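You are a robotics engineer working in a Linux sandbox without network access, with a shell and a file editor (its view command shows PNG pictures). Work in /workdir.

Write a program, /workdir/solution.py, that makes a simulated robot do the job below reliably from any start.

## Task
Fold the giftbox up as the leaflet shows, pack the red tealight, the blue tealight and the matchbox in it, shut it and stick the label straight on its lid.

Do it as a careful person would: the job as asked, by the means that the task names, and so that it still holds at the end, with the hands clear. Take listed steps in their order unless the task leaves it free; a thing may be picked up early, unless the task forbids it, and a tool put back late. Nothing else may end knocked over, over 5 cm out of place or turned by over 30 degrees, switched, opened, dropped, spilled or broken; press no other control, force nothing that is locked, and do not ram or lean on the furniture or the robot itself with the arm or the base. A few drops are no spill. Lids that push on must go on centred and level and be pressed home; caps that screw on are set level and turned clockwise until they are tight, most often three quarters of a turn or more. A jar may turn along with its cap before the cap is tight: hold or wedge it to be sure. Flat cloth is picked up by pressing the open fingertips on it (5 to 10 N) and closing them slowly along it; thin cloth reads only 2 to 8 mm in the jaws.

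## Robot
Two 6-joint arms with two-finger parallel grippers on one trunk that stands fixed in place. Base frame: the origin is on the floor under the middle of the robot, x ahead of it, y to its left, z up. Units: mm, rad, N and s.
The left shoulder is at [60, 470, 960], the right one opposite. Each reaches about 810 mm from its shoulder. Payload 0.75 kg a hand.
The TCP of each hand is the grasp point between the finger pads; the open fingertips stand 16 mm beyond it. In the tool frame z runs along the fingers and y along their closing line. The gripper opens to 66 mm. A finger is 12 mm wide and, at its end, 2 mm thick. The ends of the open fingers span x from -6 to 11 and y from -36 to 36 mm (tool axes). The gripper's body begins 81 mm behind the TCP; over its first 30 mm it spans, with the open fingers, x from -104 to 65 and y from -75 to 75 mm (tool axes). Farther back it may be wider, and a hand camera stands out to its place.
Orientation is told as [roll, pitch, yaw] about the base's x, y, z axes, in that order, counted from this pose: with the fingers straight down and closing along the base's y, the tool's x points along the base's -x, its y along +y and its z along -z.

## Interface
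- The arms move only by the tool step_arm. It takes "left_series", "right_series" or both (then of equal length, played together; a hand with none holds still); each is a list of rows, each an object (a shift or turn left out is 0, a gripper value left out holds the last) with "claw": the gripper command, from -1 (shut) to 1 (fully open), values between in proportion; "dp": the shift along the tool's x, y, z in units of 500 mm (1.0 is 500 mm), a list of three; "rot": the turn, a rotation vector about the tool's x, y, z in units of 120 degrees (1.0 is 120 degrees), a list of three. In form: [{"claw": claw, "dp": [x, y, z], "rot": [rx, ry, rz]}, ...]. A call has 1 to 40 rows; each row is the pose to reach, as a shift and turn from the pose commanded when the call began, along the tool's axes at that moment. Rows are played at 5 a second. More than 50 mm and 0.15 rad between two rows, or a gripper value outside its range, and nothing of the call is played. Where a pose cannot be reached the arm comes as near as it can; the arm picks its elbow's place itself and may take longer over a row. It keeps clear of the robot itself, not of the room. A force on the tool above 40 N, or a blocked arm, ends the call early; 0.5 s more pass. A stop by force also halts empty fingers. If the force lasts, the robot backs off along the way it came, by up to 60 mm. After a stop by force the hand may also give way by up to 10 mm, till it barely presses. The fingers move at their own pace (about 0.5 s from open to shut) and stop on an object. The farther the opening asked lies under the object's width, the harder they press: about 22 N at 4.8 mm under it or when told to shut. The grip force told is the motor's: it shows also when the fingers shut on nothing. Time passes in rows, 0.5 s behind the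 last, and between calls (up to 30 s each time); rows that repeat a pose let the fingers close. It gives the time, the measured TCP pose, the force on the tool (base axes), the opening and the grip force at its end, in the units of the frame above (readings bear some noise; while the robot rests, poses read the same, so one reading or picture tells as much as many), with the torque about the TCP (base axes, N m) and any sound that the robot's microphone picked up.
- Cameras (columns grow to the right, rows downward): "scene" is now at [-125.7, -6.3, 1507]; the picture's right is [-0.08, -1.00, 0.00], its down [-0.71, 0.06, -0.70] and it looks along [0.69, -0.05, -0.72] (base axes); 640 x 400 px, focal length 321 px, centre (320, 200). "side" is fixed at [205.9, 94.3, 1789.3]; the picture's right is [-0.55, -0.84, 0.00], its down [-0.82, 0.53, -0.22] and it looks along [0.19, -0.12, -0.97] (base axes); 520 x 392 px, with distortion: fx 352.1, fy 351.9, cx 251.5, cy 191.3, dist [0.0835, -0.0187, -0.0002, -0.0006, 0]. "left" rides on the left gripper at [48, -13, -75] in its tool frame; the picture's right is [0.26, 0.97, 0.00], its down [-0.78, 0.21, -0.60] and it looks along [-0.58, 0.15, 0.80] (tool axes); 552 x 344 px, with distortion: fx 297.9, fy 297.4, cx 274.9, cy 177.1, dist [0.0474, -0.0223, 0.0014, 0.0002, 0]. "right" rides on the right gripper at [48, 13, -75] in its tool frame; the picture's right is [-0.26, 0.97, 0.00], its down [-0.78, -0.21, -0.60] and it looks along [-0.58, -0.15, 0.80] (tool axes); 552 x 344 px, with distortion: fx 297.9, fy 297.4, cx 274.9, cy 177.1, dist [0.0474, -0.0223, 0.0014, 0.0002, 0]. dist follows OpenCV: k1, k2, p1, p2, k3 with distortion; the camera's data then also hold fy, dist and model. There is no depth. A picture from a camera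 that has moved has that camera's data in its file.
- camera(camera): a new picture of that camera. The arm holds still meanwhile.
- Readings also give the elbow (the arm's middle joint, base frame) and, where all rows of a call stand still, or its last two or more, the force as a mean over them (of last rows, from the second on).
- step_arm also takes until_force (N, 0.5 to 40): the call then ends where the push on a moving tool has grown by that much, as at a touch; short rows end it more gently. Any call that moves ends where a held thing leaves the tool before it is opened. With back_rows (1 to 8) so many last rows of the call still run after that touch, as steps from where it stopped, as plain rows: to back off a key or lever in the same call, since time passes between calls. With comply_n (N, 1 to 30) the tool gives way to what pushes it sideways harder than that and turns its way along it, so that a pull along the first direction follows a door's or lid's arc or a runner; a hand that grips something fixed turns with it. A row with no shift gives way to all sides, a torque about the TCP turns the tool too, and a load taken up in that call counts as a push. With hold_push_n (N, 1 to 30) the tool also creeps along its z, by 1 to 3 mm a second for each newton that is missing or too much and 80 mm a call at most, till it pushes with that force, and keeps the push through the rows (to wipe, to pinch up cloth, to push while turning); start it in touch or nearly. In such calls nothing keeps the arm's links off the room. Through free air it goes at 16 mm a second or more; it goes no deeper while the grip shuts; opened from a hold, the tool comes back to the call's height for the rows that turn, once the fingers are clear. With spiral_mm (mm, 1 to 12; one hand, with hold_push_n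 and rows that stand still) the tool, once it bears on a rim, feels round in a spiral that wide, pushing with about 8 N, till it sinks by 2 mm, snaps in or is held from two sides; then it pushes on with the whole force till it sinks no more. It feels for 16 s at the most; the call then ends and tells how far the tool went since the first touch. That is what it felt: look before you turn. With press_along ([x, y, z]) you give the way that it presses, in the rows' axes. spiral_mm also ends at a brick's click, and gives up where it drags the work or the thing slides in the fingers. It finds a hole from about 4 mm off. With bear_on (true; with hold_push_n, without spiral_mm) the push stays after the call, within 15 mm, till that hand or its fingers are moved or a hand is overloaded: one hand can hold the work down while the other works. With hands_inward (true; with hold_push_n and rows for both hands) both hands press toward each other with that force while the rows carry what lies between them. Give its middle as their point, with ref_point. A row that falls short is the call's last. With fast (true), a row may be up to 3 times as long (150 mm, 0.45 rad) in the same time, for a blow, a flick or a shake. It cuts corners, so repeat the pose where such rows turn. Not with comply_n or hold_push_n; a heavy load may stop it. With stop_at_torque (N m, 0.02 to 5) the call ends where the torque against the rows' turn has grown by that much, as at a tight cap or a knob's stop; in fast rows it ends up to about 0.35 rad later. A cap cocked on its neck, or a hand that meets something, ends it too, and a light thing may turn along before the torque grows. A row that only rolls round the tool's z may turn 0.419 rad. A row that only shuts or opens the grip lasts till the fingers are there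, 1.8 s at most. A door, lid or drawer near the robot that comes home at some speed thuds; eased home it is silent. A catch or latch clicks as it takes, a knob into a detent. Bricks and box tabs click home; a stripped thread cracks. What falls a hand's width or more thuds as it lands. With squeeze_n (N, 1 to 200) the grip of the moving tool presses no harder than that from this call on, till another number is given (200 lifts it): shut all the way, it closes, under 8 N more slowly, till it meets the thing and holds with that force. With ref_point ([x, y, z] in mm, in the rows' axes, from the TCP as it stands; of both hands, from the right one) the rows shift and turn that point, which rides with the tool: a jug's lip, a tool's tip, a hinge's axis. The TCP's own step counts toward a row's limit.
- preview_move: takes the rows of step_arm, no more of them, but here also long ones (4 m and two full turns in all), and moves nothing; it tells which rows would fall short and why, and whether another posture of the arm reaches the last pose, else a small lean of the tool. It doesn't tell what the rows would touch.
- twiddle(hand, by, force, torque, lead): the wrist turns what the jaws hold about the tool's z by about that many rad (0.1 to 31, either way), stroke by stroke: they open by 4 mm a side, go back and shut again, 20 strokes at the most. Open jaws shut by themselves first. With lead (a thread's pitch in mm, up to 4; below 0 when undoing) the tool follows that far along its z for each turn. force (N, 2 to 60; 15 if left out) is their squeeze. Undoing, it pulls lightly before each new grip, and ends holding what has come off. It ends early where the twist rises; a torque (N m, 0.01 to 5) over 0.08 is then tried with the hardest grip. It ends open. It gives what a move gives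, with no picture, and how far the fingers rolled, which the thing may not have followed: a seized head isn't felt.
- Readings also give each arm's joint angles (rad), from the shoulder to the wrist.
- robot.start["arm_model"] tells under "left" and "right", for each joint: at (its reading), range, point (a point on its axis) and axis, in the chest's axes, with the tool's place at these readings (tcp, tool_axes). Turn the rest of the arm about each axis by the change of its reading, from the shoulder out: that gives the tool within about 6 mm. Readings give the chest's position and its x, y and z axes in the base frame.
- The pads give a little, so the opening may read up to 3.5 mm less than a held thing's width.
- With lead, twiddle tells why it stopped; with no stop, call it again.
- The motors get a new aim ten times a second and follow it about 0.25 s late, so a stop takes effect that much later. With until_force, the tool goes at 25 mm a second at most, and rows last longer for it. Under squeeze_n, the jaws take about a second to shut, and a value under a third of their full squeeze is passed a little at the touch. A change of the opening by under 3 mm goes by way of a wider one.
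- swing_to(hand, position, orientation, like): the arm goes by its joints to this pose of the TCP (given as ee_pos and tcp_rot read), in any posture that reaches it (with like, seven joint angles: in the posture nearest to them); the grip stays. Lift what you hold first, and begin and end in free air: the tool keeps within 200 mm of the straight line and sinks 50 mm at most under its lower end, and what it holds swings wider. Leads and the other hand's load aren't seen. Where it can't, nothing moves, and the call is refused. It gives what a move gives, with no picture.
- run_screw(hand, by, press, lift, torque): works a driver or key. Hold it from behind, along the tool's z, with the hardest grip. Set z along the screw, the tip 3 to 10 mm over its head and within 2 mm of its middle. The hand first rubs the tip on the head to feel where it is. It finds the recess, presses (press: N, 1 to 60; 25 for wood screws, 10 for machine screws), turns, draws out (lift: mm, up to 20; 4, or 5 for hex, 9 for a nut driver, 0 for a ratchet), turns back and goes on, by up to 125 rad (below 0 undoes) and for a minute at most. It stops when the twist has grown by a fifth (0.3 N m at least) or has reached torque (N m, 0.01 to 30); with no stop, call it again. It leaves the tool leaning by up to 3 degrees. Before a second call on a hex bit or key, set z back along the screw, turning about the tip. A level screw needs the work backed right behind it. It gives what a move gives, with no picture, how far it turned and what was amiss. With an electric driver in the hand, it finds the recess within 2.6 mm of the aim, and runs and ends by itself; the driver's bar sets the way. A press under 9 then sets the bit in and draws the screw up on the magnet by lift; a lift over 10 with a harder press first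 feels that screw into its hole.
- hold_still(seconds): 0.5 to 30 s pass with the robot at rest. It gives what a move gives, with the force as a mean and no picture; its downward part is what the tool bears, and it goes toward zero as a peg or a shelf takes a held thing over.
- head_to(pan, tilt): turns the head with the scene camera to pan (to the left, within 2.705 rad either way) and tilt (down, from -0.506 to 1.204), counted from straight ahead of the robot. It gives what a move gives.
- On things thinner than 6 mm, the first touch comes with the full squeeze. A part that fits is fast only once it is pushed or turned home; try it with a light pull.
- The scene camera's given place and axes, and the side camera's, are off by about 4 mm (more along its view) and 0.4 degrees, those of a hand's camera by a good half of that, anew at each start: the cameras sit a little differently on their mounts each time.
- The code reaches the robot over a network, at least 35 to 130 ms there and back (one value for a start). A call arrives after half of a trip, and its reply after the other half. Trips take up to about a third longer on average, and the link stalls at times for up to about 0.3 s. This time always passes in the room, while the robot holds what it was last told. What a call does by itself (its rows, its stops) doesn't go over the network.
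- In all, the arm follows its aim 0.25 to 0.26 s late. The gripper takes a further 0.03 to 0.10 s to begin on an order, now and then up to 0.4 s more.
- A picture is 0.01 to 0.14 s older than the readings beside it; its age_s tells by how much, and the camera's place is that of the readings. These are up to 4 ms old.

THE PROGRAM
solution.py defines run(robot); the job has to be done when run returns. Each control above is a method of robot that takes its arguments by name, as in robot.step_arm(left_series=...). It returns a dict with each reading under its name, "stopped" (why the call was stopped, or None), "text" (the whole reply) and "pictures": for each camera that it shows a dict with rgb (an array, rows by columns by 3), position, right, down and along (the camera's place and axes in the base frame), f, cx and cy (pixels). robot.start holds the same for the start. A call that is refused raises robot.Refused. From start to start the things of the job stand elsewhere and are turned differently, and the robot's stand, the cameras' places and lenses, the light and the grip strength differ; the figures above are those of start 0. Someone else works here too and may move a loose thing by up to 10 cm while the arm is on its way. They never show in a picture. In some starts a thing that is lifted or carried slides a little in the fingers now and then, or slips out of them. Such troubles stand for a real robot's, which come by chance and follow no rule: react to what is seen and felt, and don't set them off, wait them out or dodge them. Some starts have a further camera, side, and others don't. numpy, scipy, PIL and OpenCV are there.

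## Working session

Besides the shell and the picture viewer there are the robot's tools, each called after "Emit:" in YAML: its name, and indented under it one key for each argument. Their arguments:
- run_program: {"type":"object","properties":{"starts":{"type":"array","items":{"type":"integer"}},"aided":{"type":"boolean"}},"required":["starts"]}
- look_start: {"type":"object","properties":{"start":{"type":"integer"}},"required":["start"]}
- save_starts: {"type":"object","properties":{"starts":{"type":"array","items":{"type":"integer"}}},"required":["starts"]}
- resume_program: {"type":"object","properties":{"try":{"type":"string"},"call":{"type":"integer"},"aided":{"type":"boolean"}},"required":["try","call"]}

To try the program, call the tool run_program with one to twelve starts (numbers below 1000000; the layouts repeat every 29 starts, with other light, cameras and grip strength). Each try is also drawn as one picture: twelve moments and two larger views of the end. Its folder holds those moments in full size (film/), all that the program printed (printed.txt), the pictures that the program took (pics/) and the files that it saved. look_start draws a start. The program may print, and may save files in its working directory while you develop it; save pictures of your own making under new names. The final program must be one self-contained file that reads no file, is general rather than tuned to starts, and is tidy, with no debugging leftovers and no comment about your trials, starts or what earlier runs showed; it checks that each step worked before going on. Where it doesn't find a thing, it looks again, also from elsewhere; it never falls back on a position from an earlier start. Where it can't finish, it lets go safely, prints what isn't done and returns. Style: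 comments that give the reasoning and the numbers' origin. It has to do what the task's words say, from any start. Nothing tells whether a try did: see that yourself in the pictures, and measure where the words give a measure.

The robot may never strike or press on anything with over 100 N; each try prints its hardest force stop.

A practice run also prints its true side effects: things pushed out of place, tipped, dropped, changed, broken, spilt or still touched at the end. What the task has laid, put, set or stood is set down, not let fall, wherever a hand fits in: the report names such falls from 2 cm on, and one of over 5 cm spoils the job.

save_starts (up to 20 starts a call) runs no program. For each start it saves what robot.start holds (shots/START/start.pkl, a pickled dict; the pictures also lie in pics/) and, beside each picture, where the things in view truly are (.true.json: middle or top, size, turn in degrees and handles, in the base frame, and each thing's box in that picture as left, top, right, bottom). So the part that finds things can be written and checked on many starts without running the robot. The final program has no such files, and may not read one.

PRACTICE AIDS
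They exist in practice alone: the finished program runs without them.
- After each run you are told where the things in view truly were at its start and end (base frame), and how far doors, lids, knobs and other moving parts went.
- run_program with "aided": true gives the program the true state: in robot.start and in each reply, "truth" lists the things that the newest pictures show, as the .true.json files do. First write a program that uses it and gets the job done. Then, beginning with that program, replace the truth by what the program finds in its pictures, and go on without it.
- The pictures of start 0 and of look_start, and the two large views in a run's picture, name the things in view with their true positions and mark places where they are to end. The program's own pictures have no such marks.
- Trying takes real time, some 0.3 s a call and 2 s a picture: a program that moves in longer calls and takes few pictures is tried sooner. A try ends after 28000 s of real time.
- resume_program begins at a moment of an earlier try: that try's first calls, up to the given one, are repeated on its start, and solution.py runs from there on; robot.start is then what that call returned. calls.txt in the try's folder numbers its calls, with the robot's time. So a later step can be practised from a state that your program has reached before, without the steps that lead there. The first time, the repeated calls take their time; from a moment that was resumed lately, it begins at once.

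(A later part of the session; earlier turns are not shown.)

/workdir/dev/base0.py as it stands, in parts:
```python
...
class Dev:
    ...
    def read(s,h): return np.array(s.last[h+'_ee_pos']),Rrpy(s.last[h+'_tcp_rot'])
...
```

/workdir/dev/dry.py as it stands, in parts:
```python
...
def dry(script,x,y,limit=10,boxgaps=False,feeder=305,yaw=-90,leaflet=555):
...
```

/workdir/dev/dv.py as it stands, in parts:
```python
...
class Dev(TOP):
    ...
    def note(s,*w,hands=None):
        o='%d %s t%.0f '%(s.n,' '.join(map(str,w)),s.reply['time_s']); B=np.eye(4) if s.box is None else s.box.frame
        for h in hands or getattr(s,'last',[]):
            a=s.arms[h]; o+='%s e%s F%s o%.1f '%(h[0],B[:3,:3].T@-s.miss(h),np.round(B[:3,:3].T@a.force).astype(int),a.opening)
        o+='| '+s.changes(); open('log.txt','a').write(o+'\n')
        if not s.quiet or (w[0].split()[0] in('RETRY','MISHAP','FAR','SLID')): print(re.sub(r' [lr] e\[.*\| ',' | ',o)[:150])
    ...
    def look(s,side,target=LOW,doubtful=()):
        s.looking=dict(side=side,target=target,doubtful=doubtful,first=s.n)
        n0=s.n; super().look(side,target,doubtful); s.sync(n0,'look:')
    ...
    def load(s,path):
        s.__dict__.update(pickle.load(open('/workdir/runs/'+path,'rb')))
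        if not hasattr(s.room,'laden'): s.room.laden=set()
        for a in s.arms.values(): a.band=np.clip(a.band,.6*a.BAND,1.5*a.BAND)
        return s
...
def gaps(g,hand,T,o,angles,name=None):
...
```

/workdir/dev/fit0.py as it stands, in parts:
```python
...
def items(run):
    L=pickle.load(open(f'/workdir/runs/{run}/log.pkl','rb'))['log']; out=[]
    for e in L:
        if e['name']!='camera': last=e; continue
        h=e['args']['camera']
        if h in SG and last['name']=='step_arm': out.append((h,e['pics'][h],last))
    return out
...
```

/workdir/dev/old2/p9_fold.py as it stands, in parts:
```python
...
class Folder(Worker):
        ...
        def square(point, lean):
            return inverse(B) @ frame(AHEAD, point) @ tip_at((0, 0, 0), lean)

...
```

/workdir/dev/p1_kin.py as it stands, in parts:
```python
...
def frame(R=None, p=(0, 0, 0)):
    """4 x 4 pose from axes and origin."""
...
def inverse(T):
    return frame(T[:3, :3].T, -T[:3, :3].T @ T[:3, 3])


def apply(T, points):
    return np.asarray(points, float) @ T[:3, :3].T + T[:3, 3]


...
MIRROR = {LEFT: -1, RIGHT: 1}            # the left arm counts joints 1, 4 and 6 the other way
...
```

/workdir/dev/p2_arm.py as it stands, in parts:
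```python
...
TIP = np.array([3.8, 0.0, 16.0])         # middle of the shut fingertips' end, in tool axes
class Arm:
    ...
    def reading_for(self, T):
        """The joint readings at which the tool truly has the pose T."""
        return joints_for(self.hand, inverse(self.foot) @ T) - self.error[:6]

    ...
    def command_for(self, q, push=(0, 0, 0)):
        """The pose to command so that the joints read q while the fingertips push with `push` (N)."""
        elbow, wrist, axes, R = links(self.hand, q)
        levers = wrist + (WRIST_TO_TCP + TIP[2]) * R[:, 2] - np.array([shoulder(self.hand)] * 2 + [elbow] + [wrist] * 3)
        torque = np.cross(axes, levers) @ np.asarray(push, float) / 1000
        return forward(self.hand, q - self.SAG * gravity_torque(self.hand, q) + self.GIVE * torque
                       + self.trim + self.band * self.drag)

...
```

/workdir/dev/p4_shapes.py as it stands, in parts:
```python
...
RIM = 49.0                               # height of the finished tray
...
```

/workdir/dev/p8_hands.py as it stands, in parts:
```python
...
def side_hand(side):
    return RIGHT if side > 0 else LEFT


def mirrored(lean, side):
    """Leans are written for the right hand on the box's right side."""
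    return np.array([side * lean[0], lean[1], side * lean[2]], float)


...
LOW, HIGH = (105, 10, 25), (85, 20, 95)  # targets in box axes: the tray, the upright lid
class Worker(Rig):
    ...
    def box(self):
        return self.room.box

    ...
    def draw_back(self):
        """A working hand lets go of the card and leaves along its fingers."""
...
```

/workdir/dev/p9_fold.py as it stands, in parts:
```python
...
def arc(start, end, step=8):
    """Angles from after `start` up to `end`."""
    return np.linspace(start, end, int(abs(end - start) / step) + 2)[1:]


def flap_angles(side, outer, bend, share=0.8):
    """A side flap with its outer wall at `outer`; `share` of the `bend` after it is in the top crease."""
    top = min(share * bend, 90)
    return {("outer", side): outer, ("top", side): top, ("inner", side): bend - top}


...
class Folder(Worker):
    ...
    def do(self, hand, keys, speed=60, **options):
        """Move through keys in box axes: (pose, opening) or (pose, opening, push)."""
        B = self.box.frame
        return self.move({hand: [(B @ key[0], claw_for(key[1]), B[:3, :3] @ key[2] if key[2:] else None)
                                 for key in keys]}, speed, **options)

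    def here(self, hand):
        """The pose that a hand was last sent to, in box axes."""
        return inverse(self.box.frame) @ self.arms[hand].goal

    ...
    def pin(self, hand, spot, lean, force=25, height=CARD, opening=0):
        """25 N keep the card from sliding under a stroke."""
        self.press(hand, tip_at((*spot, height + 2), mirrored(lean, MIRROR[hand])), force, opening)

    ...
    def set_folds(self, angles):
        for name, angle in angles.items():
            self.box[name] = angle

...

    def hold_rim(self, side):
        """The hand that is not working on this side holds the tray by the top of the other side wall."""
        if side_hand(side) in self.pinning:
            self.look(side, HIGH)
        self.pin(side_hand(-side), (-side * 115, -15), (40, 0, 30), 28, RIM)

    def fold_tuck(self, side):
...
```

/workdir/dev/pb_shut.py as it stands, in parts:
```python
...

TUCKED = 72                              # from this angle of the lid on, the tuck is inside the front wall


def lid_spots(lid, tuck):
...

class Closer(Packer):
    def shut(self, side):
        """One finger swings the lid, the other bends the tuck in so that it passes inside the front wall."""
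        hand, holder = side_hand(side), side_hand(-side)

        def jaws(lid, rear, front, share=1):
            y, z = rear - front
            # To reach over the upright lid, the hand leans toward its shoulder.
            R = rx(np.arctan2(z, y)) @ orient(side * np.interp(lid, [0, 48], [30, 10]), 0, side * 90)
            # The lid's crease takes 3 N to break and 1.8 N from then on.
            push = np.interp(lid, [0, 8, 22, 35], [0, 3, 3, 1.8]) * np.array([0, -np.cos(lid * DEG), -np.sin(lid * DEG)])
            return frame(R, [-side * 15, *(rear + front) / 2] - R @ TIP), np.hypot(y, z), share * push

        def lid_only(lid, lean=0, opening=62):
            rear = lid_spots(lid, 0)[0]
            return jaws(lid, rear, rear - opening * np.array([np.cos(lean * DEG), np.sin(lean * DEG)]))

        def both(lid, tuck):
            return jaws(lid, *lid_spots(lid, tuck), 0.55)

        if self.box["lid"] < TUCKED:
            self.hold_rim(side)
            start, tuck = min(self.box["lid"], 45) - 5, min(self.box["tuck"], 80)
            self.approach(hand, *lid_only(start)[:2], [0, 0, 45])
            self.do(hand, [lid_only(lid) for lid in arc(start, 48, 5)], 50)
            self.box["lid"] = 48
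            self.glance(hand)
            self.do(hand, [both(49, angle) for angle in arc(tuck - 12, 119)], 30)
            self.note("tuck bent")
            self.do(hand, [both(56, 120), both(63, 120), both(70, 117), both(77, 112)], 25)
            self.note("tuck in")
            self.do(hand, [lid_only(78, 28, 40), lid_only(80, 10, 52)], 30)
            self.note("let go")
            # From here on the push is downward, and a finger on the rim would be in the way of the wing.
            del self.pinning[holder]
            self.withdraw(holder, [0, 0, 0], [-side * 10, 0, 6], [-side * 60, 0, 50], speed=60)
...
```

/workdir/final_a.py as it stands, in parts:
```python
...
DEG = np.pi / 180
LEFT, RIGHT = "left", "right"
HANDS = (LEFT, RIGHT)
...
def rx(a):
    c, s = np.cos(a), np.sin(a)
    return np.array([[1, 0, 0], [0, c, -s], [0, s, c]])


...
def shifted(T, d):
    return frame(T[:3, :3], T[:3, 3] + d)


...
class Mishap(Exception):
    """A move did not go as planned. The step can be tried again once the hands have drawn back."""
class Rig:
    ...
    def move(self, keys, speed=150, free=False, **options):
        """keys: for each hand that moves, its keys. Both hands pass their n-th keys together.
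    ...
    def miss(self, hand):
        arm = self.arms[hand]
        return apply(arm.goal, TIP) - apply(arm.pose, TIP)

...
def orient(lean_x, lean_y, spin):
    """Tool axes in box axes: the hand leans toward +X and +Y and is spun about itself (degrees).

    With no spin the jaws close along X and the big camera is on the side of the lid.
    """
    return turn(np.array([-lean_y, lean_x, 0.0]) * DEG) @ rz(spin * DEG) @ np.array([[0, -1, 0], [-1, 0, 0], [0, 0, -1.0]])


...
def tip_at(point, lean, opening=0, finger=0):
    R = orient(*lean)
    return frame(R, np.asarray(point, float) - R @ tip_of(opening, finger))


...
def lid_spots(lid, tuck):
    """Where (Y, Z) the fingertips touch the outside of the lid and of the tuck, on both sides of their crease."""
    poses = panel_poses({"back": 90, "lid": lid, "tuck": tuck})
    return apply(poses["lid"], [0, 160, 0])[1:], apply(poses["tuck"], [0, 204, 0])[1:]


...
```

View /tmp/z.png

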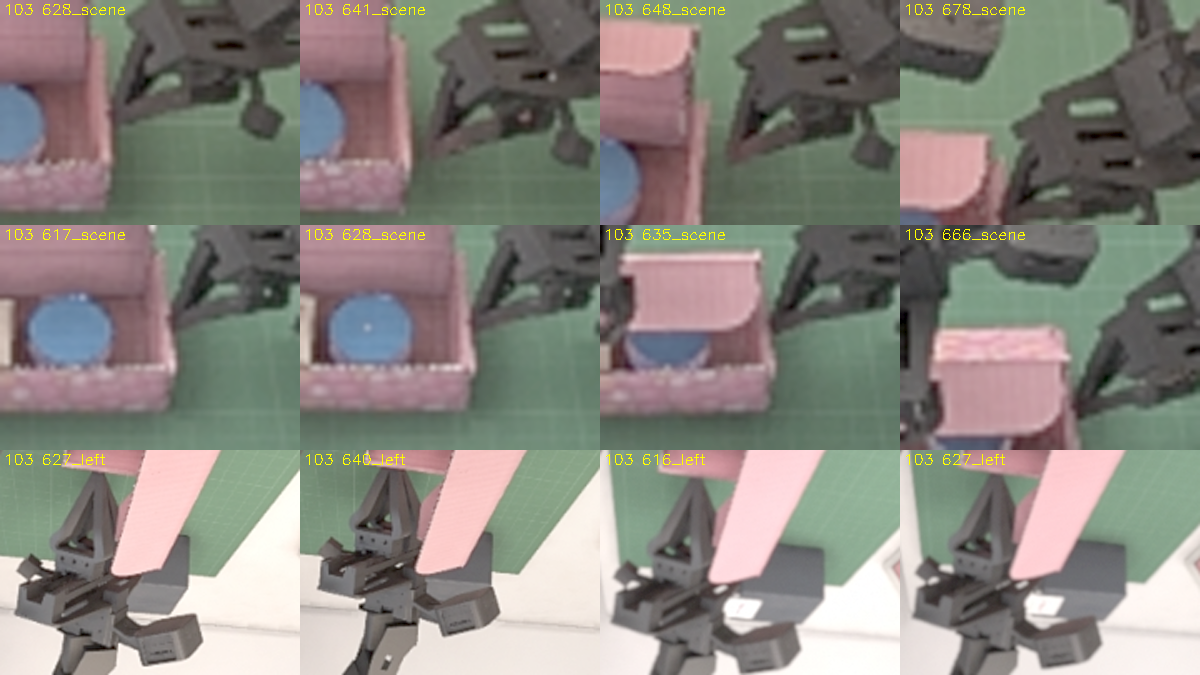

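```bash
cd /workdir; grep -n "def tip_at" -A12 dev/p5_strokes.py dev/p4_shapes.py dev/p1_kin.py dev/p2_arm.py | cut -d- -f3- | head -16; grep -n "def orient" -A8 dev/p*.py | cut -d- -f3-; grep -n "^RIM\|^TIP\|^CARD\|^MAT" dev/p*.py; grep -n "def command_for" -A16 dev/p2_arm.py
cat dev/p[0-9a-z]_*.py dev/dv.py > /tmp/devall.py
cat > /tmp/h.py <<'E'
exec(open('/tmp/devall.py').read())
import glob
for run in sorted(glob.glob('/workdir/runs/099_*')+glob.glob('/workdir/runs/10[014]_*')):
    out=[]
    for f in sorted(glob.glob(run+'/state_*.pkl'),key=lambda f:int(f.split('_')[-1][:-4])):
        try: d=pickle.load(open(f,'rb'))
        except Exception as e: continue
        B=d['room'].box
        if B is None: continue
        for h,T in d['pinning'].items():
            if (inverse(B.frame)@T)[2,3]<40: continue
            a=d['arms'][h]; p=apply(inverse(B.frame)@a.pose,TIP); m=B.frame[:3,:3].T@(apply(a.pose,TIP)-apply(T,TIP)); s=MIRROR[h]
            out.append('%s%5.1f,%4.1f(%4.1f)'%(h[0],s*p[0],m[2],s*m[0]))
    if out: print(run[14:],' '.join(out))
E
python3 /tmp/h.py
```

```text
dev/p5_strokes.py:26:def tip_at(point, lean, opening=0, finger=0):
    R = orient(*lean)
    return frame(R, np.asarray(point, float) - R @ tip_of(opening, finger))


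def claw_for(opening):
    return opening / 33 - 1                  # the jaws open to 66 mm


def touch(pose, name, spot, lean, opening=0, finger=0, side=-1):
    """The tool pose at which a finger just touches a panel near `spot` (a point of the flat blank).

    `side` is -1 for the face that lay on the mat, 1 for the other. The fingers are wedges, so the
dev/p5_strokes.py:5:def orient(lean_x, lean_y, spin):
    """Tool axes in box axes: the hand leans toward +X and +Y and is spun about itself (degrees).

    With no spin the jaws close along X and the big camera is on the side of the lid.
    """
    return turn(np.array([-lean_y, lean_x, 0.0]) * DEG) @ rz(spin * DEG) @ np.array([[0, -1, 0], [-1, 0, 0], [0, 0, -1.0]])


def lean_of(R):
dev/p2_arm.py:5:TIP = np.array([3.8, 0.0, 16.0])         # middle of the shut fingertips' end, in tool axes
dev/p4_shapes.py:8:CARD = 2.0
dev/p4_shapes.py:10:RIM = 49.0                               # height of the finished tray
dev/p6_sight.py:5:MAT = 748.0                              # height of the green board's top over the floor
dev/p6_sight.py:118:RIM_PANEL, RIM_POINT, RIM_OUTWARD = rim_samples()
69:    def command_for(self, q, push=(0, 0, 0)):
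70-        """The pose to command so that the joints read q while the fingertips push with `push` (N)."""
71-        elbow, wrist, axes, R = links(self.hand, q)
72-        levers = wrist + (WRIST_TO_TCP + TIP[2]) * R[:, 2] - np.array([shoulder(self.hand)] * 2 + [elbow] + [wrist] * 3)
73-        torque = np.cross(axes, levers) @ np.asarray(push, float) / 1000
74-        return forward(self.hand, q - self.SAG * gravity_torque(self.hand, q) + self.GIVE * torque
75-                       + self.trim + self.band * self.drag)
76-
77-    def commands(self, path, boost=0):
78-        """The commands that take the tool through a path of (true pose, claw, push)."""
79-        commands, before = [], self.q
80-        for T, _, push in path:
81-            q = self.reading_for(T)
82-            self.drag = np.clip(self.drag + (q - before) / self.REVERSAL, -1, 1)
83-            before = q
84-            commands.append(self.command_for(q + boost, push))
85-        return commands
099_start11 l119.4,-3.6( 2.2) r113.0,-0.8(-0.7) r113.5,-1.0(-1.0) r108.4,-1.0(-1.1) r112.5,-1.0(-0.7) r110.0,-1.0(-0.7) r112.7,-1.1(-0.7) r109.7,-1.1(-0.7) r113.3,-0.9(-0.3)
099_start17 l115.8,-1.7( 0.1) r116.4,-1.6( 2.2) r117.0,-1.7( 2.5) r116.1,-1.8( 2.5) r117.4,-2.5( 2.8)
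099_start18 l117.2,-4.2( 1.2) r113.7,-0.8( 0.1) r114.1,-0.9( 0.8) r115.2,-1.1( 1.2) r111.9,-1.1( 1.2) r115.9,-1.2( 1.3) r114.4,-1.3( 1.3) r116.3,-1.5( 1.5)
099_start2 l117.8,-4.5( 2.3) r116.1,-2.4( 1.5) r116.5,-2.8( 1.5) r117.2,-3.2( 1.7) r115.0,-3.3( 1.7) r118.0,-3.6( 1.9)
099_start23 l117.7,-4.5( 2.5) r114.4,-0.4( 0.5) r114.2,-0.5( 0.4) r113.3,-0.5( 0.3) r114.7,-0.6( 0.3)
099_start24 l117.1,-3.1( 0.5) r113.8,-0.2(-0.3) r113.9,-0.3(-0.4) r111.4,-0.3(-0.5) r114.0,-0.6(-0.2)
099_start25 l115.8,-2.6( 0.5) r113.4, 0.0(-0.9) r113.4,-0.1(-1.0) r110.1,-0.1(-0.9) r113.5,-0.3(-0.4)
099_start28 l117.8,-3.6( 2.4) r113.0,-1.1(-1.1) r112.9,-1.1(-1.0) r113.0,-1.1(-0.9) r111.1,-1.1(-1.0) r113.3,-1.4(-0.4) r111.7,-1.5(-0.4) r113.7,-1.6(-0.3)
099_start7 l114.5,-3.4(-0.2) r113.9,-1.2(-0.3) r113.6,-1.4(-0.3) r114.3,-1.6( 0.2)
099_start8 l117.5,-2.8( 1.2) r113.2,-0.3(-1.9) r113.5,-0.3(-2.6) r110.0,-0.3(-2.8) r113.7,-0.1(-2.8)
100_start11 l116.8,-1.6(-0.1) r114.6,-0.2(-0.3) r115.3,-0.3(-0.4) r112.1,-0.3(-0.4)
100_start13 l117.3,-3.6( 3.3) r115.4,-1.0(-2.0) r115.8,-1.2(-3.0) r114.0,-1.3(-3.0)
100_start15 l115.1,-2.2(-0.3) r115.7,-1.3(-0.3) r115.9,-1.6(-0.6) r115.2,-1.5(-0.6)
100_start21 l116.0,-3.5(-0.1) r115.7,-0.3(-0.1) r116.5,-0.5(-0.2) r116.0,-0.6(-0.2)
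100_start22 l113.7,-0.4(-2.1) r116.3,-1.5( 0.1) r116.7,-1.6(-0.1) r116.5,-2.5( 0.4)
100_start26 l114.6,-1.2(-0.9) r117.6,-3.7( 2.0) r118.1,-4.4( 2.5) r117.3,-4.5( 2.5)
100_start27 l115.0,-1.0( 0.5) r117.3,-1.4( 1.4) r117.4,-1.7( 1.4) r117.5,-2.2( 1.7)
100_start3 l115.5,-1.1(-0.1) r116.4,-1.8( 0.2) r116.9,-2.2( 0.1) r115.6,-2.2( 0.1)
100_start4 l116.5,-1.3( 1.6) r116.6,-2.4( 0.3) r117.1,-2.8( 0.0) r115.4,-2.9( 0.0)
100_start6 l114.2,-0.0(-0.7) r116.6,-2.4(-0.4) r116.9,-2.8(-0.8) r116.1,-2.9(-0.8)
100_start7 l118.2,-5.2( 3.5) r118.2,-3.2( 3.4) r119.1,-4.4( 4.6) r118.9,-4.5( 4.7)
104_start2902 l117.2,-2.9( 1.9) r116.1,-2.7( 0.3) r117.5,-3.1( 1.1) r117.3,-4.3( 1.4)
104_start2917 l117.2,-3.7( 2.5) r114.1,-0.2(-1.1) r114.4,-0.3(-1.1) r113.5,-0.3(-1.1)
```

```bash
cd /workdir; sed -n '196,214p' dev/p9_fold.py; grep -n "DECK" dev/p*.py | cut -c1-200; cat dev/t3.py | cut -c1-220
python3 - <<'E'
import glob
for run in sorted(glob.glob('/workdir/runs/10[0234]_*')):
    L=[l.split() for l in open(run+'/calls.txt') if l[0].isdigit()]
    t=[float(l[1]) for l in L]; n=[l[3] for l in L]; out=[]
    for i in range(500,len(L)):
        if n[i]=='hold_still' and 20<t[i]-t[i-1]<21.5:
            j=max(k for k in range(i) if n[k]=='camera'); out.append(''.join(x[1] for x in n[j+1:i]))
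    print(run[14:],out,end='; ')
E
cat > /tmp/g.py <<'E'
exec(open('/tmp/devall.py').read())
g=Dev.__new__(Dev); g.load('104_start2917/state_586.pkl'); side=-1
A=dict(g.box.angles)
for X in(115,113,112):
    T=g.box.frame@tip_at((X,-15,RIM+2),(40,0,30))
    for wing in(92,100):
        r=[gaps(g,RIGHT,T,0,{**A,'lid':l,'tuck':110,('wing',1):wing}) for l in(30,45,55,65,72,80)]
        print(X,wing,'wing',[round(x.get(('wing',1),99),1) for x in r],'lid',[round(x.get('lid',99),1) for x in r])
def jaws(lid, rear, front):
    y, z = rear - front
    R = rx(np.arctan2(z, y)) @ orient(side * np.interp(lid, [0, 48], [30, 10]), 0, side * 90)
    return frame(R, [-side * 15, *(rear + front) / 2] - R @ TIP), np.hypot(y, z)
for x in(390,370,350,335,316):
    g.box.place[0]=x
    print(x,[(lambda r:(round(r['deck']),round(r['strain'],1)))(gaps(g,LEFT,g.box.frame@jaws(l,*lid_spots(l,t))[0],25,A)) for l,t in((49,119),(63,120),(77,112))], [round(gaps(g,h,g.box.frame@tip_at((s*113,-15,RIM+2),mirrored((40,0,30),s)),0,A)['deck']) for h,s in((LEFT,-1),(RIGHT,1))])
E
python3 /tmp/g.py
```

```text
    def drag_blank(self, place):
        """The left flap, bent up and pinched, is the handle by which the blank is moved and tilted."""
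        self.pin(RIGHT, (20, 0), (25, 0, 0))
        grip = self.take_flap(-1, -15, 15, 0)
        self.unpin(RIGHT)
        self.box.place[:] = place
        self.do(LEFT, [(grip, 0)], 50)
        self.note("dragged")
        self.release_blank()

    def release_blank(self):
        self.hold_blank()
        self.do(LEFT, [(self.here(LEFT), 66)] * 3)
        self.withdraw(LEFT, [-10, 0, 0], [-10, 0, 50])
        self.set_folds(flap_angles(-1, 0, 42))

    def hold_blank(self):
        """Once its back wall is creased, the blank would tip over onto its lid if it were not held."""
        self.pin(RIGHT, (42, 18), (20, 0, -40))
dev/p7_room.py:5:DECK = np.array([180.0, 833.0])          # x and z of the front edge of the robot's own platform
dev/p7_room.py:90:        gaps.append(np.max(np.vstack([points, read])[:, ::2] - DECK, axis=1).min() - 10)
exec(open('/workdir/dev/dry.py').read())
def script(g):
    def A(f,*a): 
        try: f(*a)
        except Mishap as m: print('  MISHAP',f.__name__,a,m,[(x.function,x.lineno) for x in inspect.trace(0)][1:3]); g.pinning.clear()
    g.miss=lambda h:np.zeros(3); g.heard=''
    A(g.crease_flap,-1); A(g.drag_blank,g.box.place.copy())
    for w in('front','back'): A(g.break_wall,-1,w)
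    A(g.raise_front,-1); A(g.raise_back,-1)
    for s in(-1,1):
        for n in('back ear','front ear'): A(g.fold_ear,s,n)
    A(g.crease_flap,1)
    for s in(1,-1): A(g.raise_outer,s); A(g.lock_side,s); A(g.press_home,s)
    g.look(1)
    for n in SLOTS:
        t=Thing(n,[0,0,0,0]); A(g.set_down,t,g.box.frame @ frame(p=(SLOTS[n], 2, CARD)),t.grip(PACK_LEAN),RIM+12); g.room.solids.pop(n,None)
    side = -1 if g.box.place[1] > 0 else 1
    g.look(-side,HIGH); A(g.fold_wing,-side); A(g.fold_tuck,side); A(g.fold_wing,side)
    A(g.shut,side); g.look(1); g.look(-1); A(g.shut,side); g.look(1); g.look(-1); A(g.peel); A(g.stick); A(g.label_on_lid)
for a in sys.argv[1:]: x,y=eval(a); dry(script,x,y,feeder=320,leaflet=x+190,limit=4)
100_start0 []; 100_start11 []; 100_start13 []; 100_start15 []; 100_start21 []; 100_start22 []; 100_start26 []; 100_start27 []; 100_start3 []; 100_start4 []; 100_start6 []; 100_start7 []; 102_start2900 ['tttttt']; 102_start2901 ['tttttt']; 102_start2905 ['tttttt']; 102_start2906 ['twwttwwttttt']; 102_start2909 ['tttttt']; 102_start2910 ['tttttt']; 102_start2912 ['tttttt']; 102_start2914 ['tttttt']; 102_start2916 ['tttttt']; 102_start2919 ['tttttt']; 102_start2920 ['tttttt']; 102_start2924 ['tttttt']; 103_start2902 ['tttttt', 'tttttt']; 103_start2903 ['twwtttttt']; 103_start2904 ['tttttt']; 103_start2907 ['tttttt']; 103_start2908 ['tttttt']; 103_start2911 ['tttttt']; 103_start2913 ['tttttt']; 103_start2915 ['tttttt']; 103_start2917 ['twwttttt']; 103_start2918 ['tttttt']; 103_start2921 ['tttttt']; 103_start2922 ['tttttt']; 104_start2902 ['tttttt']; 104_start2917 ['tttttt']; 115 92 wing [np.float32(6.1), np.float32(4.6), np.float32(5.3), np.float32(3.4), np.float32(3.7), np.float32(3.8)] lid [np.float32(17.4), np.float32(10.9), np.float32(8.6), np.float32(5.8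), np.float32(4.9), np.float32(2.9)]
115 100 wing [np.float32(10.8), np.float32(8.5), np.float32(7.7), np.float32(5.4), np.float32(5.0), np.float32(3.8)] lid [np.float32(17.4), np.float32(10.9), np.float32(8.6), np.float32(5.8), np.float32(4.9), np.float32(2.9)]
113 92 wing [np.float32(4.3), np.float32(2.9), np.float32(3.7), np.float32(1.7), np.float32(2.0), np.float32(2.1)] lid [np.float32(15.7), np.float32(9.2), np.float32(6.9), np.float32(4.1), np.float32(3.1), np.float32(1.2)]
113 100 wing [np.float32(9.1), np.float32(6.8), np.float32(6.0), np.float32(3.7), np.float32(3.3), np.float32(2.1)] lid [np.float32(15.7), np.float32(9.2), np.float32(6.9), np.float32(4.1), np.float32(3.1), np.float32(1.2)]
112 92 wing [np.float32(3.5), np.float32(2.0), np.float32(2.9), np.float32(0.8), np.float32(1.2), np.float32(1.3)] lid [np.float32(14.8), np.float32(8.3), np.float32(6.0), np.float32(3.3), np.float32(2.3), np.float32(0.3)]
112 100 wing [np.float32(8.2), np.float32(6.0), np.float32(5.1), np.float32(2.9), np.float32(2.5), np.float32(1.3)] lid [np.float32(14.8), np.float32(8.3), np.float32(6.0), np.float32(3.3), np.float32(2.3), np.float32(0.3)]
390 [(84, 10), (51, 10), (34, 10)] [115, 119]
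370 [(68, 10), (38, 10), (14, 10)] [95, 99]
350 [(60, 10), (25, 10), (0, 10)] [75, 79]
335 [(60, 10), (18, 10), (-8, 10)] [60, 64]
316 [(57, 10), (18, 10), (-18, 10)] [41, 45]
```

```bash
cd /workdir; mkdir -p bak_a; cp dev/p*.py bak_a/; python3 - <<'E'
def rep(f,a,b):
    s=open(f).read(); assert s.count(a)==1,(f,a,s.count(a)); open(f,'w').write(s.replace(a,b))
rep('dev/p9_fold.py','''        self.pin(side_hand(-side), (-side * 115, -15), (40, 0, 30), 28, RIM)
''','''        for inward in (0, 2, 3):
            self.pin_rim(-side, 28, inward)
            if self.keeps_hold(side_hand(-side)):
                return
            self.look(-side, HIGH)
        raise Mishap("the finger slips off the rim")
''')
rep('dev/p9_fold.py','''    def hold_rim(self, side):
''','''    def pin_rim(self, side, force, inward=0):
        """The rim runs from 110 to 117 mm out. At 113 the leaning finger is on it, and still clear of the wing."""
        self.pin(side_hand(side), (side * (113 - inward), -15), (40, 0, 30), force, RIM)

    def keeps_hold(self, hand):
        """Whether a finger is still on the rim. If not, it is lifted from where it has got to."""
        if self.miss(hand)[2] < 8:       # its slanted end sinks up to 5 mm on the rim's edge, 20 or more beside it
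            return True
        self.note("SLID off rim", hands=[hand])
        del self.pinning[hand]
        T = inverse(self.box.frame) @ self.arms[hand].pose
        self.do(hand, [(T, 0), (shifted(T, [0, 0, 55]), 0)])
        return False

    def hold_rim(self, side):
''')
rep('dev/pb_shut.py','''class Closer(Packer):
''','''class Closer(Packer):
    def draw_away(self):
        """Both hands draw a box that has slid toward the robot back by its rims, and set it square."""
        for side in (-1, 1):
            self.pin_rim(side, 15)
        poses = {hand: self.here(hand) for hand in HANDS}
        self.box.place[::2] = NEAREST + 30, -90 * DEG
        self.move({hand: [(self.box.frame @ T, None, self.arms[hand].push)] for hand, T in poses.items()}, 30)
        self.note("RETRY drawn away")
        self.look(1)
        self.look(-1)

''')
rep('dev/pb_shut.py','''TUCKED = 72                              # from this angle of the lid on, the tuck is inside the front wall
''','''TUCKED = 72                              # from this angle of the lid on, the tuck is inside the front wall
NEAREST = 360                            # with the box's x under this, the robot's deck blocks the hand that tucks in
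''')
rep('dev/pb_shut.py','''        if self.box["lid"] < TUCKED:
            self.hold_rim(side)
''','''        def while_held(keys, speed):
            # A box that is not held slides away under the stroke instead of folding.
            self.do(hand, keys, speed)
            if not self.keeps_hold(holder):
                raise Mishap("the box is no longer held")

        if self.box["lid"] < TUCKED:
            if self.box.place[0] < NEAREST:
                self.draw_away()
            self.hold_rim(side)
''')
rep('dev/pb_shut.py','self.do(hand, [lid_only(lid) for lid in arc(start, 48, 5)], 50)','while_held([lid_only(lid) for lid in arc(start, 48, 5)], 50)')
rep('dev/pb_shut.py','self.do(hand, [both(49, angle) for angle in arc(tuck - 12, 119)], 30)','while_held([both(49, angle) for angle in arc(tuck - 12, 119)], 30)')
E
cat dev/dry.py | cut -c1-230; cat dev/final.py | cut -c1-200; grep -n "def pose" -B1 -A4 dev/p2_arm.py; sed -n '/def route/,/^$/p' dev/p7_room.py | head -50
cat dev/p[0-9a-z]_*.py dev/dv.py > /tmp/devall.py; python3 - <<'E'
exec(open('/tmp/devall.py').read())
import glob
for f in ('104_start2917/state_586.pkl','104_start2902/state_597.pkl'):
    g=Dev.__new__(Dev); g.load(f)
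    for x in(330,390,420):
      for y in(0,80):
        g.box.place[:2]=x,y; o=[]
        for h,s in((LEFT,-1),(RIGHT,1)):
            a=g.arms[h]; q=a.reading_for(g.box.frame@tip_at((s*113,-15,RIM+2),mirrored((40,0,30),s)))
            o.append(apply(a.command_for(q,[0,0,-28]),TIP)-apply(a.command_for(q),TIP))
        print(x,y,*o,end=' | ')
    print(); break
E
```

```text
exec(open('/workdir/dev/lib.py').read())
SKIP=('move','do','sweep','approach','withdraw','travel','pin','press','unpin','pinch','tilt','<module>','dry','script','rest','<lambda>','play')
class Dry(Dev):
    """kinematic dry run: worst strain and gaps by step"""
    rows=0
    def call(s,name,**k): s.rows+=5*k.get('seconds',0); return s.reply
    def swing(s,h,T,push=None): s.arms[h].goal=T; s.arms[h].adrift=False
    def settle(s,*a,**k): s.rows+=4
    def view(s,c): pass
    def look(s,side,target=LOW,doubtful=()): s.observe(side,target)
    def glance(s,*a): pass
    def seen(s,*a): return True
    def holds(s,*a): return True
    def look_at_label(s): s.label_views()
    def label_error(s,*a): return np.zeros(2),0
    def peel(s): Labeller.peel(s)
    def note(s,*a,**k):
        if a[0] in('MISHAP','RETRY'): print(a)
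    def play(s,paths,*a,**k):
        f=sys._getframe(1); names=[]
        while f: names.append((f.f_code.co_name,f.f_lineno)); f=f.f_back
        step=[n for n in names if n[0] not in SKIP]
        tag='%s:%d'%step[0]+(' %s:%d'%step[2]+' %s:%d'%step[3] if step[0][0]=='observe' and len(step)>3 else '') if step else 'top'
        trav=any(n[0]=='travel' for n in names); s.rows+=2.5+max(map(len,paths.values()))
        for h,path in paths.items():
            for T,c,_ in path[::2]+path[-1:]:
                G=gaps(s,h,T,33*(c+1),s.box.angles)
                for n,d in G.items():
                    if n in PANELS and not (trav or s.boxgaps): continue
                    if n=='mat' or 'unpin' in [q[0] for q in names]: continue
                    if d<(5 if n=='strain' else 4 if n in PANELS else s.limit):
                        k=(tag,h[0],n); s.worst[k]=min(s.worst.get(k,99),d)
            a=s.arms[h]; a.goal,a.claw,a.push=path[-1]; a.q=a.reading_for(a.goal)
def dry(script,x,y,limit=10,boxgaps=False,feeder=305,yaw=-90,leaflet=555):
    class Fake: Refused=KeyError
    f=Fake(); f.start=pickle.load(open('/workdir/shots/4/start.pkl','rb')); g=Dry(f); g.limit=limit; g.boxgaps=boxgaps
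    g.room.box=Box((x,y,yaw*DEG))
    for a in g.arms.values(): a.adrift=False
    g.label=types.SimpleNamespace(frame=frame(AHEAD,(x+54,y-feeder-60,823)))
    g.room.solids['feeder']=apply(frame(AHEAD,(x+54,y-feeder-60,MAT)),np.vstack([shell((-60,60),(-7,111),(0,75)),shell((-38,38),(-31,0),(70,77))]))
    g.room.leaflet=leaflet
    for h in HANDS: g.rest(h)
    g.worst={}; t=time.process_time(); script(g)
    print((x,y),'time %.0f cpu %.0f'%(g.rows/5,time.process_time()-t),'; '.join('%s %s %s %.0f'%(*k,d) for k,d in g.worst.items()))
    return g
import ast,glob,re,sys
src=''.join(open(f).read() for f in sorted(glob.glob('/workdir/dev/p[0-9a-z]_*.py')))
lines=src.split('\n'); drop=set()
for n in ast.walk(ast.parse(src)):
    if isinstance(n,ast.Expr) and isinstance(n.value,ast.Call) and getattr(n.value.func,'attr','')=='note': drop|=set(range(n.lineno-1,n.end_lineno))
    if isinstance(n,ast.FunctionDef) and n.name=='note': drop|=set(range(n.lineno-2,n.end_lineno))
src='\n'.join(l for k,l in enumerate(lines) if k not in drop).replace('except Mishap as mishap:','except Mishap:')
src=open('/workdir/dev/head.txt').read()+src.rstrip('\n')+'\n'+open('/workdir/dev/tail.txt').read()
src=re.sub(r'\n{4,}','\n\n\n',src)
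open('/workdir/solution.py','w').write(src); tree=ast.parse(src); compile(src,'s','exec')
words=re.findall(r'\w+',re.sub(r'#.*','',src))
for n in ast.walk(tree):
    if isinstance(n,(ast.FunctionDef,ast.ClassDef)) and words.count(n.name)<2 and not n.name.startswith('__'): print('unused',n.name)
    if isinstance(n,ast.FunctionDef):
        loads={m.id for m in ast.walk(n) if isinstance(m,ast.Name) and isinstance(m.ctx,ast.Load)}
        for m in ast.walk(n):
            if isinstance(m,ast.Name) and isinstance(m.ctx,ast.Store) and m.id not in loads and m.id!='_': print('unused local',n.name,m.id)
        for a in n.args.args:
            if a.arg not in loads and a.arg!='self': print('unused arg',n.name,a.arg)
    if isinstance(n,ast.Attribute) and isinstance(n.ctx,ast.Store) and words.count(n.attr)<2: print('unused attr',n.attr)
for n in tree.body:
    if isinstance(n,ast.Assign):
        for m in ast.walk(n.targets[0]):
            if isinstance(m,ast.Name) and words.count(m.id)<2: print('unused const',m.id)
print(len(src.split('\n')),'lines; long:',[k+1 for k,l in enumerate(src.split('\n')) if len(l)>130])
47-
48:    def pose_at(self, q):
49-        return self.foot @ forward(self.hand, q + self.error[:6])
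50-
51-    @property
52:    def pose(self):
53-        return self.pose_at(self.q)
54-
55-    def camera_at(self, q):
56-        return self.pose_at(q) @ self.mount @ frame(turn(self.error[11:14]), self.error[14:17])
    def route(self, hand, goal, claw, obstacles, margin=18.0):
        """Poses from where the hand is to the goal: away, across by the joints while the jaws go to `claw`, and in."""
        arm = self.arms[hand]

330 0 [ -9.6  10.2 -19.2] [-10.  -10.5 -20.3] | 330 80 [ -9.8   7.4 -14.1] [ -9.6 -12.8 -26.4] | 390 0 [-11.1   9.8 -22.4] [-11.5 -10.1 -23.5] | 390 80 [-11.1   7.1 -17.3] [-11.1 -12.4 -29.7] | 420 0 [-11.8   9.7 -24.3] [-12.1 -10.  -25.5] | 420 80 [-11.8   7.2 -19.3] [-11.7 -12.4 -31.7] | 
```

```bash
cd /workdir; sed -i 's/sinks up to 5 mm on the rim.s edge, 20 or more beside it/sinks up to 5 mm on the rim'"'"'s edge, 14 or more beside it/' dev/p9_fold.py; cat dev/lib.py | cut -c1-200; sed -n '/def route/,$p' dev/p7_room.py | head -52
cat > dev/t4.py <<'E'
exec(open('/workdir/dev/dry.py').read())
def make(lid,tuck,slips):
    def script(g):
        def A(f,*a):
            try: f(*a); print('  ok',f.__name__,g.box.place,end='')
            except Mishap as m: print('  MISHAP',f.__name__,a,m,[(x.function,x.lineno) for x in inspect.trace(0)][1:4]); g.draw_back()
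        seq=list(slips)
        def miss(h): return np.array([0,0,20.*(seq.pop(0) if seq else 0)])
        g.miss=miss; g.heard=''
        F={'front':90,'back':90,'lid':lid,'tuck':tuck}
        for s in(-1,1): F.update(flap_angles(s,90,180)); F.update({('wing',s):96,('front ear',s):90,('back ear',s):90})
        g.set_folds(F); g.look(1); g.look(-1)
        A(g.shut,-1); g.set_folds(F); g.look(1); g.look(-1); A(g.shut,-1)
    return script
for x,y,yaw,lid,tuck,slips in((385,50,-90,0,67,(1,0,1)),(385,0,-90,0,67,(0,0,1)),(345,60,-96,15,70,()),(315,15,-88,40,76,()),(300,70,-100,25,76,()),(330,20,-80,55,76,())):
    dry(make(lid,tuck,slips),x,y,feeder=320,yaw=yaw,leaflet=575,limit=4)
E
time python3 dev/t4.py
```

```text
import glob,os
for _f in sorted(glob.glob("/workdir/dev/p[0-9a-z]_*.py"))+["/workdir/dev/dv.py"]: exec(compile(open(_f).read(),_f,'exec'))
def draw(scenes,out='/workdir/pics/a.png',views=((0,0),(90,0),(0,90)),S=1.0,size=(380,300),centre=(0,30,90)):
    """scenes: list of (angles,[(hand,T,opening)],extra convex list). views: (azimuth,elevation)"""
    cols=[]
    for sc in scenes:
        angles,hands=sc[:2]; extra=sc[2] if len(sc)>2 else []
        row=[]
        for az,el in views:
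            V=rx((el-90)*DEG)@rz(-az*DEG)   # x right, y up, z toward viewer
            im=np.full((size[1],size[0],3),255,np.uint8); polys=[]
            for n,T in panel_poses(angles).items():
                P=apply(T,np.c_[np.array(PANELS[n][3],float),np.ones(len(PANELS[n][3]))]); polys.append((P,(200,170,255),False))
            for h,T,o in hands:
                f=FINGER.corners+[0,o/2,0]
                for c in [f,f*[1,-1,1]]+[b.corners for b in BODY[h]]: polys.append((apply(T,c),(150,150,150) if h==LEFT else (200,140,90),True))
            for c in extra: polys.append((c,(120,200,120),True))
            for P,col,hull in sorted(polys,key=lambda p:(p[0].mean(0)@V[2])):
                q=((P-centre)@V.T)[:,:2]*[S,-S]+np.array(size)/2; q=np.round(q*8).astype(np.int32)
                if hull: q=cv2.convexHull(q)
                ov=im.copy(); cv2.fillPoly(ov,[q],col,shift=3); im=cv2.addWeighted(ov,.55,im,.45,0); cv2.polylines(im,[q],True,(40,40,40),1,cv2.LINE_AA,3)
            cv2.rectangle(im,(0,0),(size[0]-1,size[1]-1),(0,0,0)); row.append(im)
        cols.append(np.hstack(row))
    cv2.imwrite(out,np.vstack(cols))
def loadview(path,latest=None):
    d=pickle.load(open(path,'rb')); 
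    if d['cam'] in HANDS:
        arm=d['arms'][d['cam']]
        if latest is not None: arm.error=latest['arms'][d['cam']].error
        d['view']=hand_view(arm,d['pic'])
    else:
        G=camera_pose(d['pic']); e=d['head']; d['view']=View(d['pic'],lambda:G@frame(turn(e[:3]),e[3:]))
    return d
def offline(start=4,state=None):
    class Fake: pass
    f=Fake(); f.start=pickle.load(open('/workdir/shots/%d/start.pkl'%start,'rb')); g=Dev(f)
    if state: g.load(state)
    return g
    def route(self, hand, goal, claw, obstacles, margin=18.0):
        """Poses from where the hand is to the goal: away, across by the joints while the jaws go to `claw`, and in."""
        arm = self.arms[hand]

        def cost(poses, claw=max(claw, arm.claw)):
            opening = 33 * (claw + 1)
            gaps = np.array([self.gap(hand, T, opening, obstacles) for T in poses])
            return (np.maximum(0, margin - gaps) ** 2).sum() + 300 * np.maximum(0, 2 - gaps).sum()

        def exits(T, claw):
            found = []
            outward, up = np.array([0, -MIRROR[hand], 0]), np.array([0, 0, 1])
            for way in (0 * up, 40 * up, 90 * up, 160 * up, -50 * T[:3, 2], 70 * outward, 70 * outward + 60 * up,
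                        -70 * T[:3, 2] + 70 * up, 130 * outward + 120 * up):
                count = int(np.linalg.norm(way) / 12) + 1
                poses = [shifted(T, way * k / count) for k in range(count + 1)]
                if not way.any() or strain(arm, poses[-1]) < 1:
                    found.append((cost(poses[1:], claw) * way.any() + 0.3 * np.linalg.norm(way), poses))
            return found

        def across(A, B):
            a, b = arm.reading_for(A), arm.reading_for(B)
            count = int(np.abs(b - a) @ [500, 450, 350, 150, 200, 80] / 25) + 2
            return [A] + [arm.pose_at(q) for q in np.linspace(a, b, count + 1)[1:-1]] + [B]

        direct = across(arm.goal, goal)
        if cost(direct[1:-1]) == 0:
            return direct
        best, entries = (np.inf, None), exits(goal, claw)
        for ends, away, back in sorted(((a[0] + b[0], a[1], b[1]) for a in exits(arm.goal, arm.claw) for b in entries),
                                       key=lambda choice: choice[0]):
            if ends >= best[0]:
                break
            middle = across(away[-1], back[-1])
            total = ends + cost(middle[1:-1]) + 2 * len(middle)
            if total < best[0]:
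                best = (total, [away[-1]] + middle[1:-1] + [back[-1], goal])
        return best[1]
  MISHAP shut (-1,) the box is no longer held [('shut', 58), ('while_held', 50)]
  ok shut [385.   50.   -1.6](385, 50) time 129 cpu 6 keeps_hold:448 r other 1; draw_back:94 l other -2
  MISHAP shut (-1,) the box is no longer held [('shut', 61), ('while_held', 50)]
  ok shut [385.    0.   -1.6](385, 0) time 120 cpu 6 keeps_hold:448 r other 3; draw_back:94 l other 0
  ok shut [390.   60.   -1.6]  ok shut [390.   60.   -1.6](345, 60) time 185 cpu 8 
  ok shut [390.   15.   -1.6]  ok shut [390.   15.   -1.6](315, 15) time 184 cpu 6 pin_rim:439 l ('wing', -1) 4
  ok shut [390.   70.   -1.6]  ok shut [390.   70.   -1.6](300, 70) time 186 cpu 6 pin_rim:439 r strain 3; draw_away:22 r strain 4
  ok shut [390.   20.   -1.6]  ok shut [390.   20.   -1.6](330, 20) time 183 cpu 5 pin_rim:439 l lid 4; pin_rim:439 l ('wing', -1) 3; pin_rim:439 r lid 4; pin_rim:439 r ('wing', 1) 3; attempt:80 l lid 3
real	0m38.133s
user	0m38.169s
sys	0m0.047s
```

```bash
cd /workdir; python3 - <<'E'
def rep(f,a,b):
    s=open(f).read(); assert s.count(a)==1,(f,a,s.count(a)); open(f,'w').write(s.replace(a,b))
rep('dev/p9_fold.py','''        self.do(hand, [(T, 0), (shifted(T, [0, 0, 55]), 0)])
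''','''        raised = shifted(T, [0, 0, RIM + 12 - apply(T, TIP)[2]])
        self.do(hand, [(T, 0), (raised, 0), (shifted(raised, [MIRROR[hand] * 60, 0, 30]), 0)])
''')
rep('dev/p9_fold.py','If not, it is lifted from where it has got to.','If not, it is lifted from where it has got to, and taken aside.')
E
grep -n "^MIRROR" dev/p*.py; python3 dev/t4.py 2>&1 | head -5; python3 dev/t3.py 385,0 385,80 | cut -c1-700; python3 dev/final.py; diff final_a.py solution.py; cp solution.py final_b.py
```

```text
dev/p1_kin.py:82:MIRROR = {LEFT: -1, RIGHT: 1}            # the left arm counts joints 1, 4 and 6 the other way
  MISHAP shut (-1,) the box is no longer held [('shut', 58), ('while_held', 50)]
  ok shut [385.   50.   -1.6](385, 50) time 130 cpu 7 
  MISHAP shut (-1,) the box is no longer held [('shut', 61), ('while_held', 50)]
  ok shut [385.    0.   -1.6](385, 0) time 118 cpu 7 
  ok shut [390.   60.   -1.6]  ok shut [390.   60.   -1.6](345, 60) time 185 cpu 8 
(385, 0) time 970 cpu 36 raise_front:293 l deck 3; set_down:108 l matchbox 2; set_down:108 l red tealight 2; set_down:102 l strain 4; set_down:103 l strain 3; set_down:105 l strain 3; set_down:108 l blue tealight 2; set_down:108 l strain 4; peel:59 r feeder -1; peel:60 r feeder -3; peel:63 r feeder -3; stick:95 r strain -25; stick:97 r strain -27; stick:106 r strain -28; stick:108 r strain -29; stick:114 r strain -28; stick:116 r strain -28; stick:118 r strain -26
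(385, 80) time 976 cpu 40 raise_front:293 l deck 3; set_down:108 l matchbox 2; set_down:108 l red tealight 2; set_down:108 l blue tealight 2; peel:59 r feeder -1; peel:60 r feeder -3; peel:63 r feeder -3; stick:95 r strain -34; stick:97 r strain -36; stick:106 r strain -37; stick:108 r strain -37; stick:114 r strain -37; stick:116 r strain -37; stick:118 r strain -36
unused arg raise_front side
unused arg raise_back side
2365 lines; long: [945, 1993, 2001, 2199]
1806a1807,1820
>     def pin_rim(self, side, force, inward=0):
>         """The rim runs from 110 to 117 mm out. At 113 the leaning finger is on it, and still clear of the wing."""
>         self.pin(side_hand(side), (side * (113 - inward), -15), (40, 0, 30), force, RIM)
> 
>     def keeps_hold(self, hand):
>         """Whether a finger is still on the rim. If not, it is lifted from where it has got to, and taken aside."""
>         if self.miss(hand)[2] < 8:       # its slanted end sinks up to 5 mm on the rim's edge, 14 or more beside it
>             return True
>         del self.pinning[hand]
>         T = inverse(self.box.frame) @ self.arms[hand].pose
>         raised = shifted(T, [0, 0, RIM + 12 - apply(T, TIP)[2]])
>         self.do(hand, [(T, 0), (raised, 0), (shifted(raised, [MIRROR[hand] * 60, 0, 30]), 0)])
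>         return False
> 
1811c1825,1830
<         self.pin(side_hand(-side), (-side * 115, -15), (40, 0, 30), 28, RIM)
---
>         for inward in (0, 2, 3):
>             self.pin_rim(-side, 28, inward)
>             if self.keeps_hold(side_hand(-side)):
>                 return
>             self.look(-side, HIGH)
>         raise Mishap("the finger slips off the rim")
2013a2033
> NEAREST = 360                            # with the box's x under this, the robot's deck blocks the hand that tucks in
2022a2043,2052
>     def draw_away(self):
>         """Both hands draw a box that has slid toward the robot back by its rims, and set it square."""
>         for side in (-1, 1):
>             self.pin_rim(side, 15)
>         poses = {hand: self.here(hand) for hand in HANDS}
>         self.box.place[::2] = NEAREST + 30, -90 * DEG
>         self.move({hand: [(self.box.frame @ T, None, self.arms[hand].push)] for hand, T in poses.items()}, 30)
>         self.look(1)
>         self.look(-1)
> 
2041a2072,2077
>         def while_held(keys, speed):
>             # A box that is not held slides away under the stroke instead of folding.
>             self.do(hand, keys, speed)
>             if not self.keeps_hold(holder):
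>                 raise Mishap("the box is no longer held")
> 
2042a2079,2080
>             if self.box.place[0] < NEAREST:
>                 self.draw_away()
2046c2084
<             self.do(hand, [lid_only(lid) for lid in arc(start, 48, 5)], 50)
---
>             while_held([lid_only(lid) for lid in arc(start, 48, 5)], 50)
2049c2087
<             self.do(hand, [both(49, angle) for angle in arc(tuck - 12, 119)], 30)
---
>             while_held([both(49, angle) for angle in arc(tuck - 12, 119)], 30)
```

```bash
cd /workdir; for n in 945 1993 2001 2199; do sed -n "$((n-1)),$((n+1))p" solution.py; echo --; done; grep -n "def raise_front" -A26 solution.py | cut -c1-140
```

```text
        x, y = self.width / 2, self.length / 2
        self.outline = x * np.c_[np.cos(angles), np.sin(angles)] if self.round else along_outline(both_sides([(x, -y), (x, y)]), 4)

--
        spots = self.board.spots
        apart = np.min([np.linalg.norm(spots - other.place[:2], axis=1) for other in self.things.values() if other is not thing], 0)
        worth = np.minimum(np.minimum(leeway(spots), apart - 75), 10) - 0.02 * np.linalg.norm(spots - thing.place[:2], axis=1)
--
                if worth[k] - abs(by) / 40 > best[0]:
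                    later = max(self.freedom(thing, F @ frame(rz(half)) @ thing.grip(PACK_LEAN), obstacles) for half in (0, np.pi))
                    short = 12 - min(self.freedom(thing, F @ grip, obstacles), later, 12)
--
            # The label stays in the pads' plane, except that it droops by some 6 degrees.
            error = self.label_error(inverse(self.box.frame) @ self.arms[RIGHT].pose @ inverse(label_grip()) @ end_raised(6), 25, 5)
            if error is None or (np.abs(error[0]).max() < 3 and abs(error[1]) < 2 * DEG):
--
1672:    def raise_front(self, side):
1673-        self.hold_blank()
1674-        stroke, start = FRONT_STROKE, np.clip(self.box["front"] - 4, 18, 55)
1675-        self.approach(stroke.hand, shifted(stroke.key(self.box, start)[0], [0, -6, 0]), stroke.opening, [0, 0, 25])
1676-        self.sweep(stroke, start - 1, start, 30)
1677-        self.sweep(stroke, start, 154, 70, push=2.3)
1678-        self.wait(25)
1679-        self.sweep(stroke, 154, 74)
1680-        self.withdraw(stroke.hand, [0, 0, 40])
1681-        self.box["front"] = 88
1682-
1683-    def raise_back(self, side):
1684-        """The lid is the lever. It will swing over the floor, so the blank is held by its right flap."""
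1685-        self.pin(LEFT, (-90, 5), (20, 0, 0), 15)
1686-        self.pin(RIGHT, (190, 0), (20, 0, 60), 28)
1687-        stroke, start = BACK_STROKE, np.clip(self.box["back"] - 8, 18, 60)
1688-        self.approach(stroke.hand, stroke.key(self.box, start)[0], 0, [-70, 0, 0])
1689-        self.sweep(stroke, start, 157)
1690-        self.wait(25)
1691-        self.sweep(stroke, 157, 78)
1692-        self.withdraw(stroke.hand, [-10, 15, 30])
1693-        self.box["back"] = 91
1694-
1695-    def lean_out(self, side, wall):
1696-        """A creased wall stays where it is put within some 14 degrees.
1697-
1698-        Leant outward, it lifts its ears clear of the side flaps as they turn, and leaves room for the hands.
```

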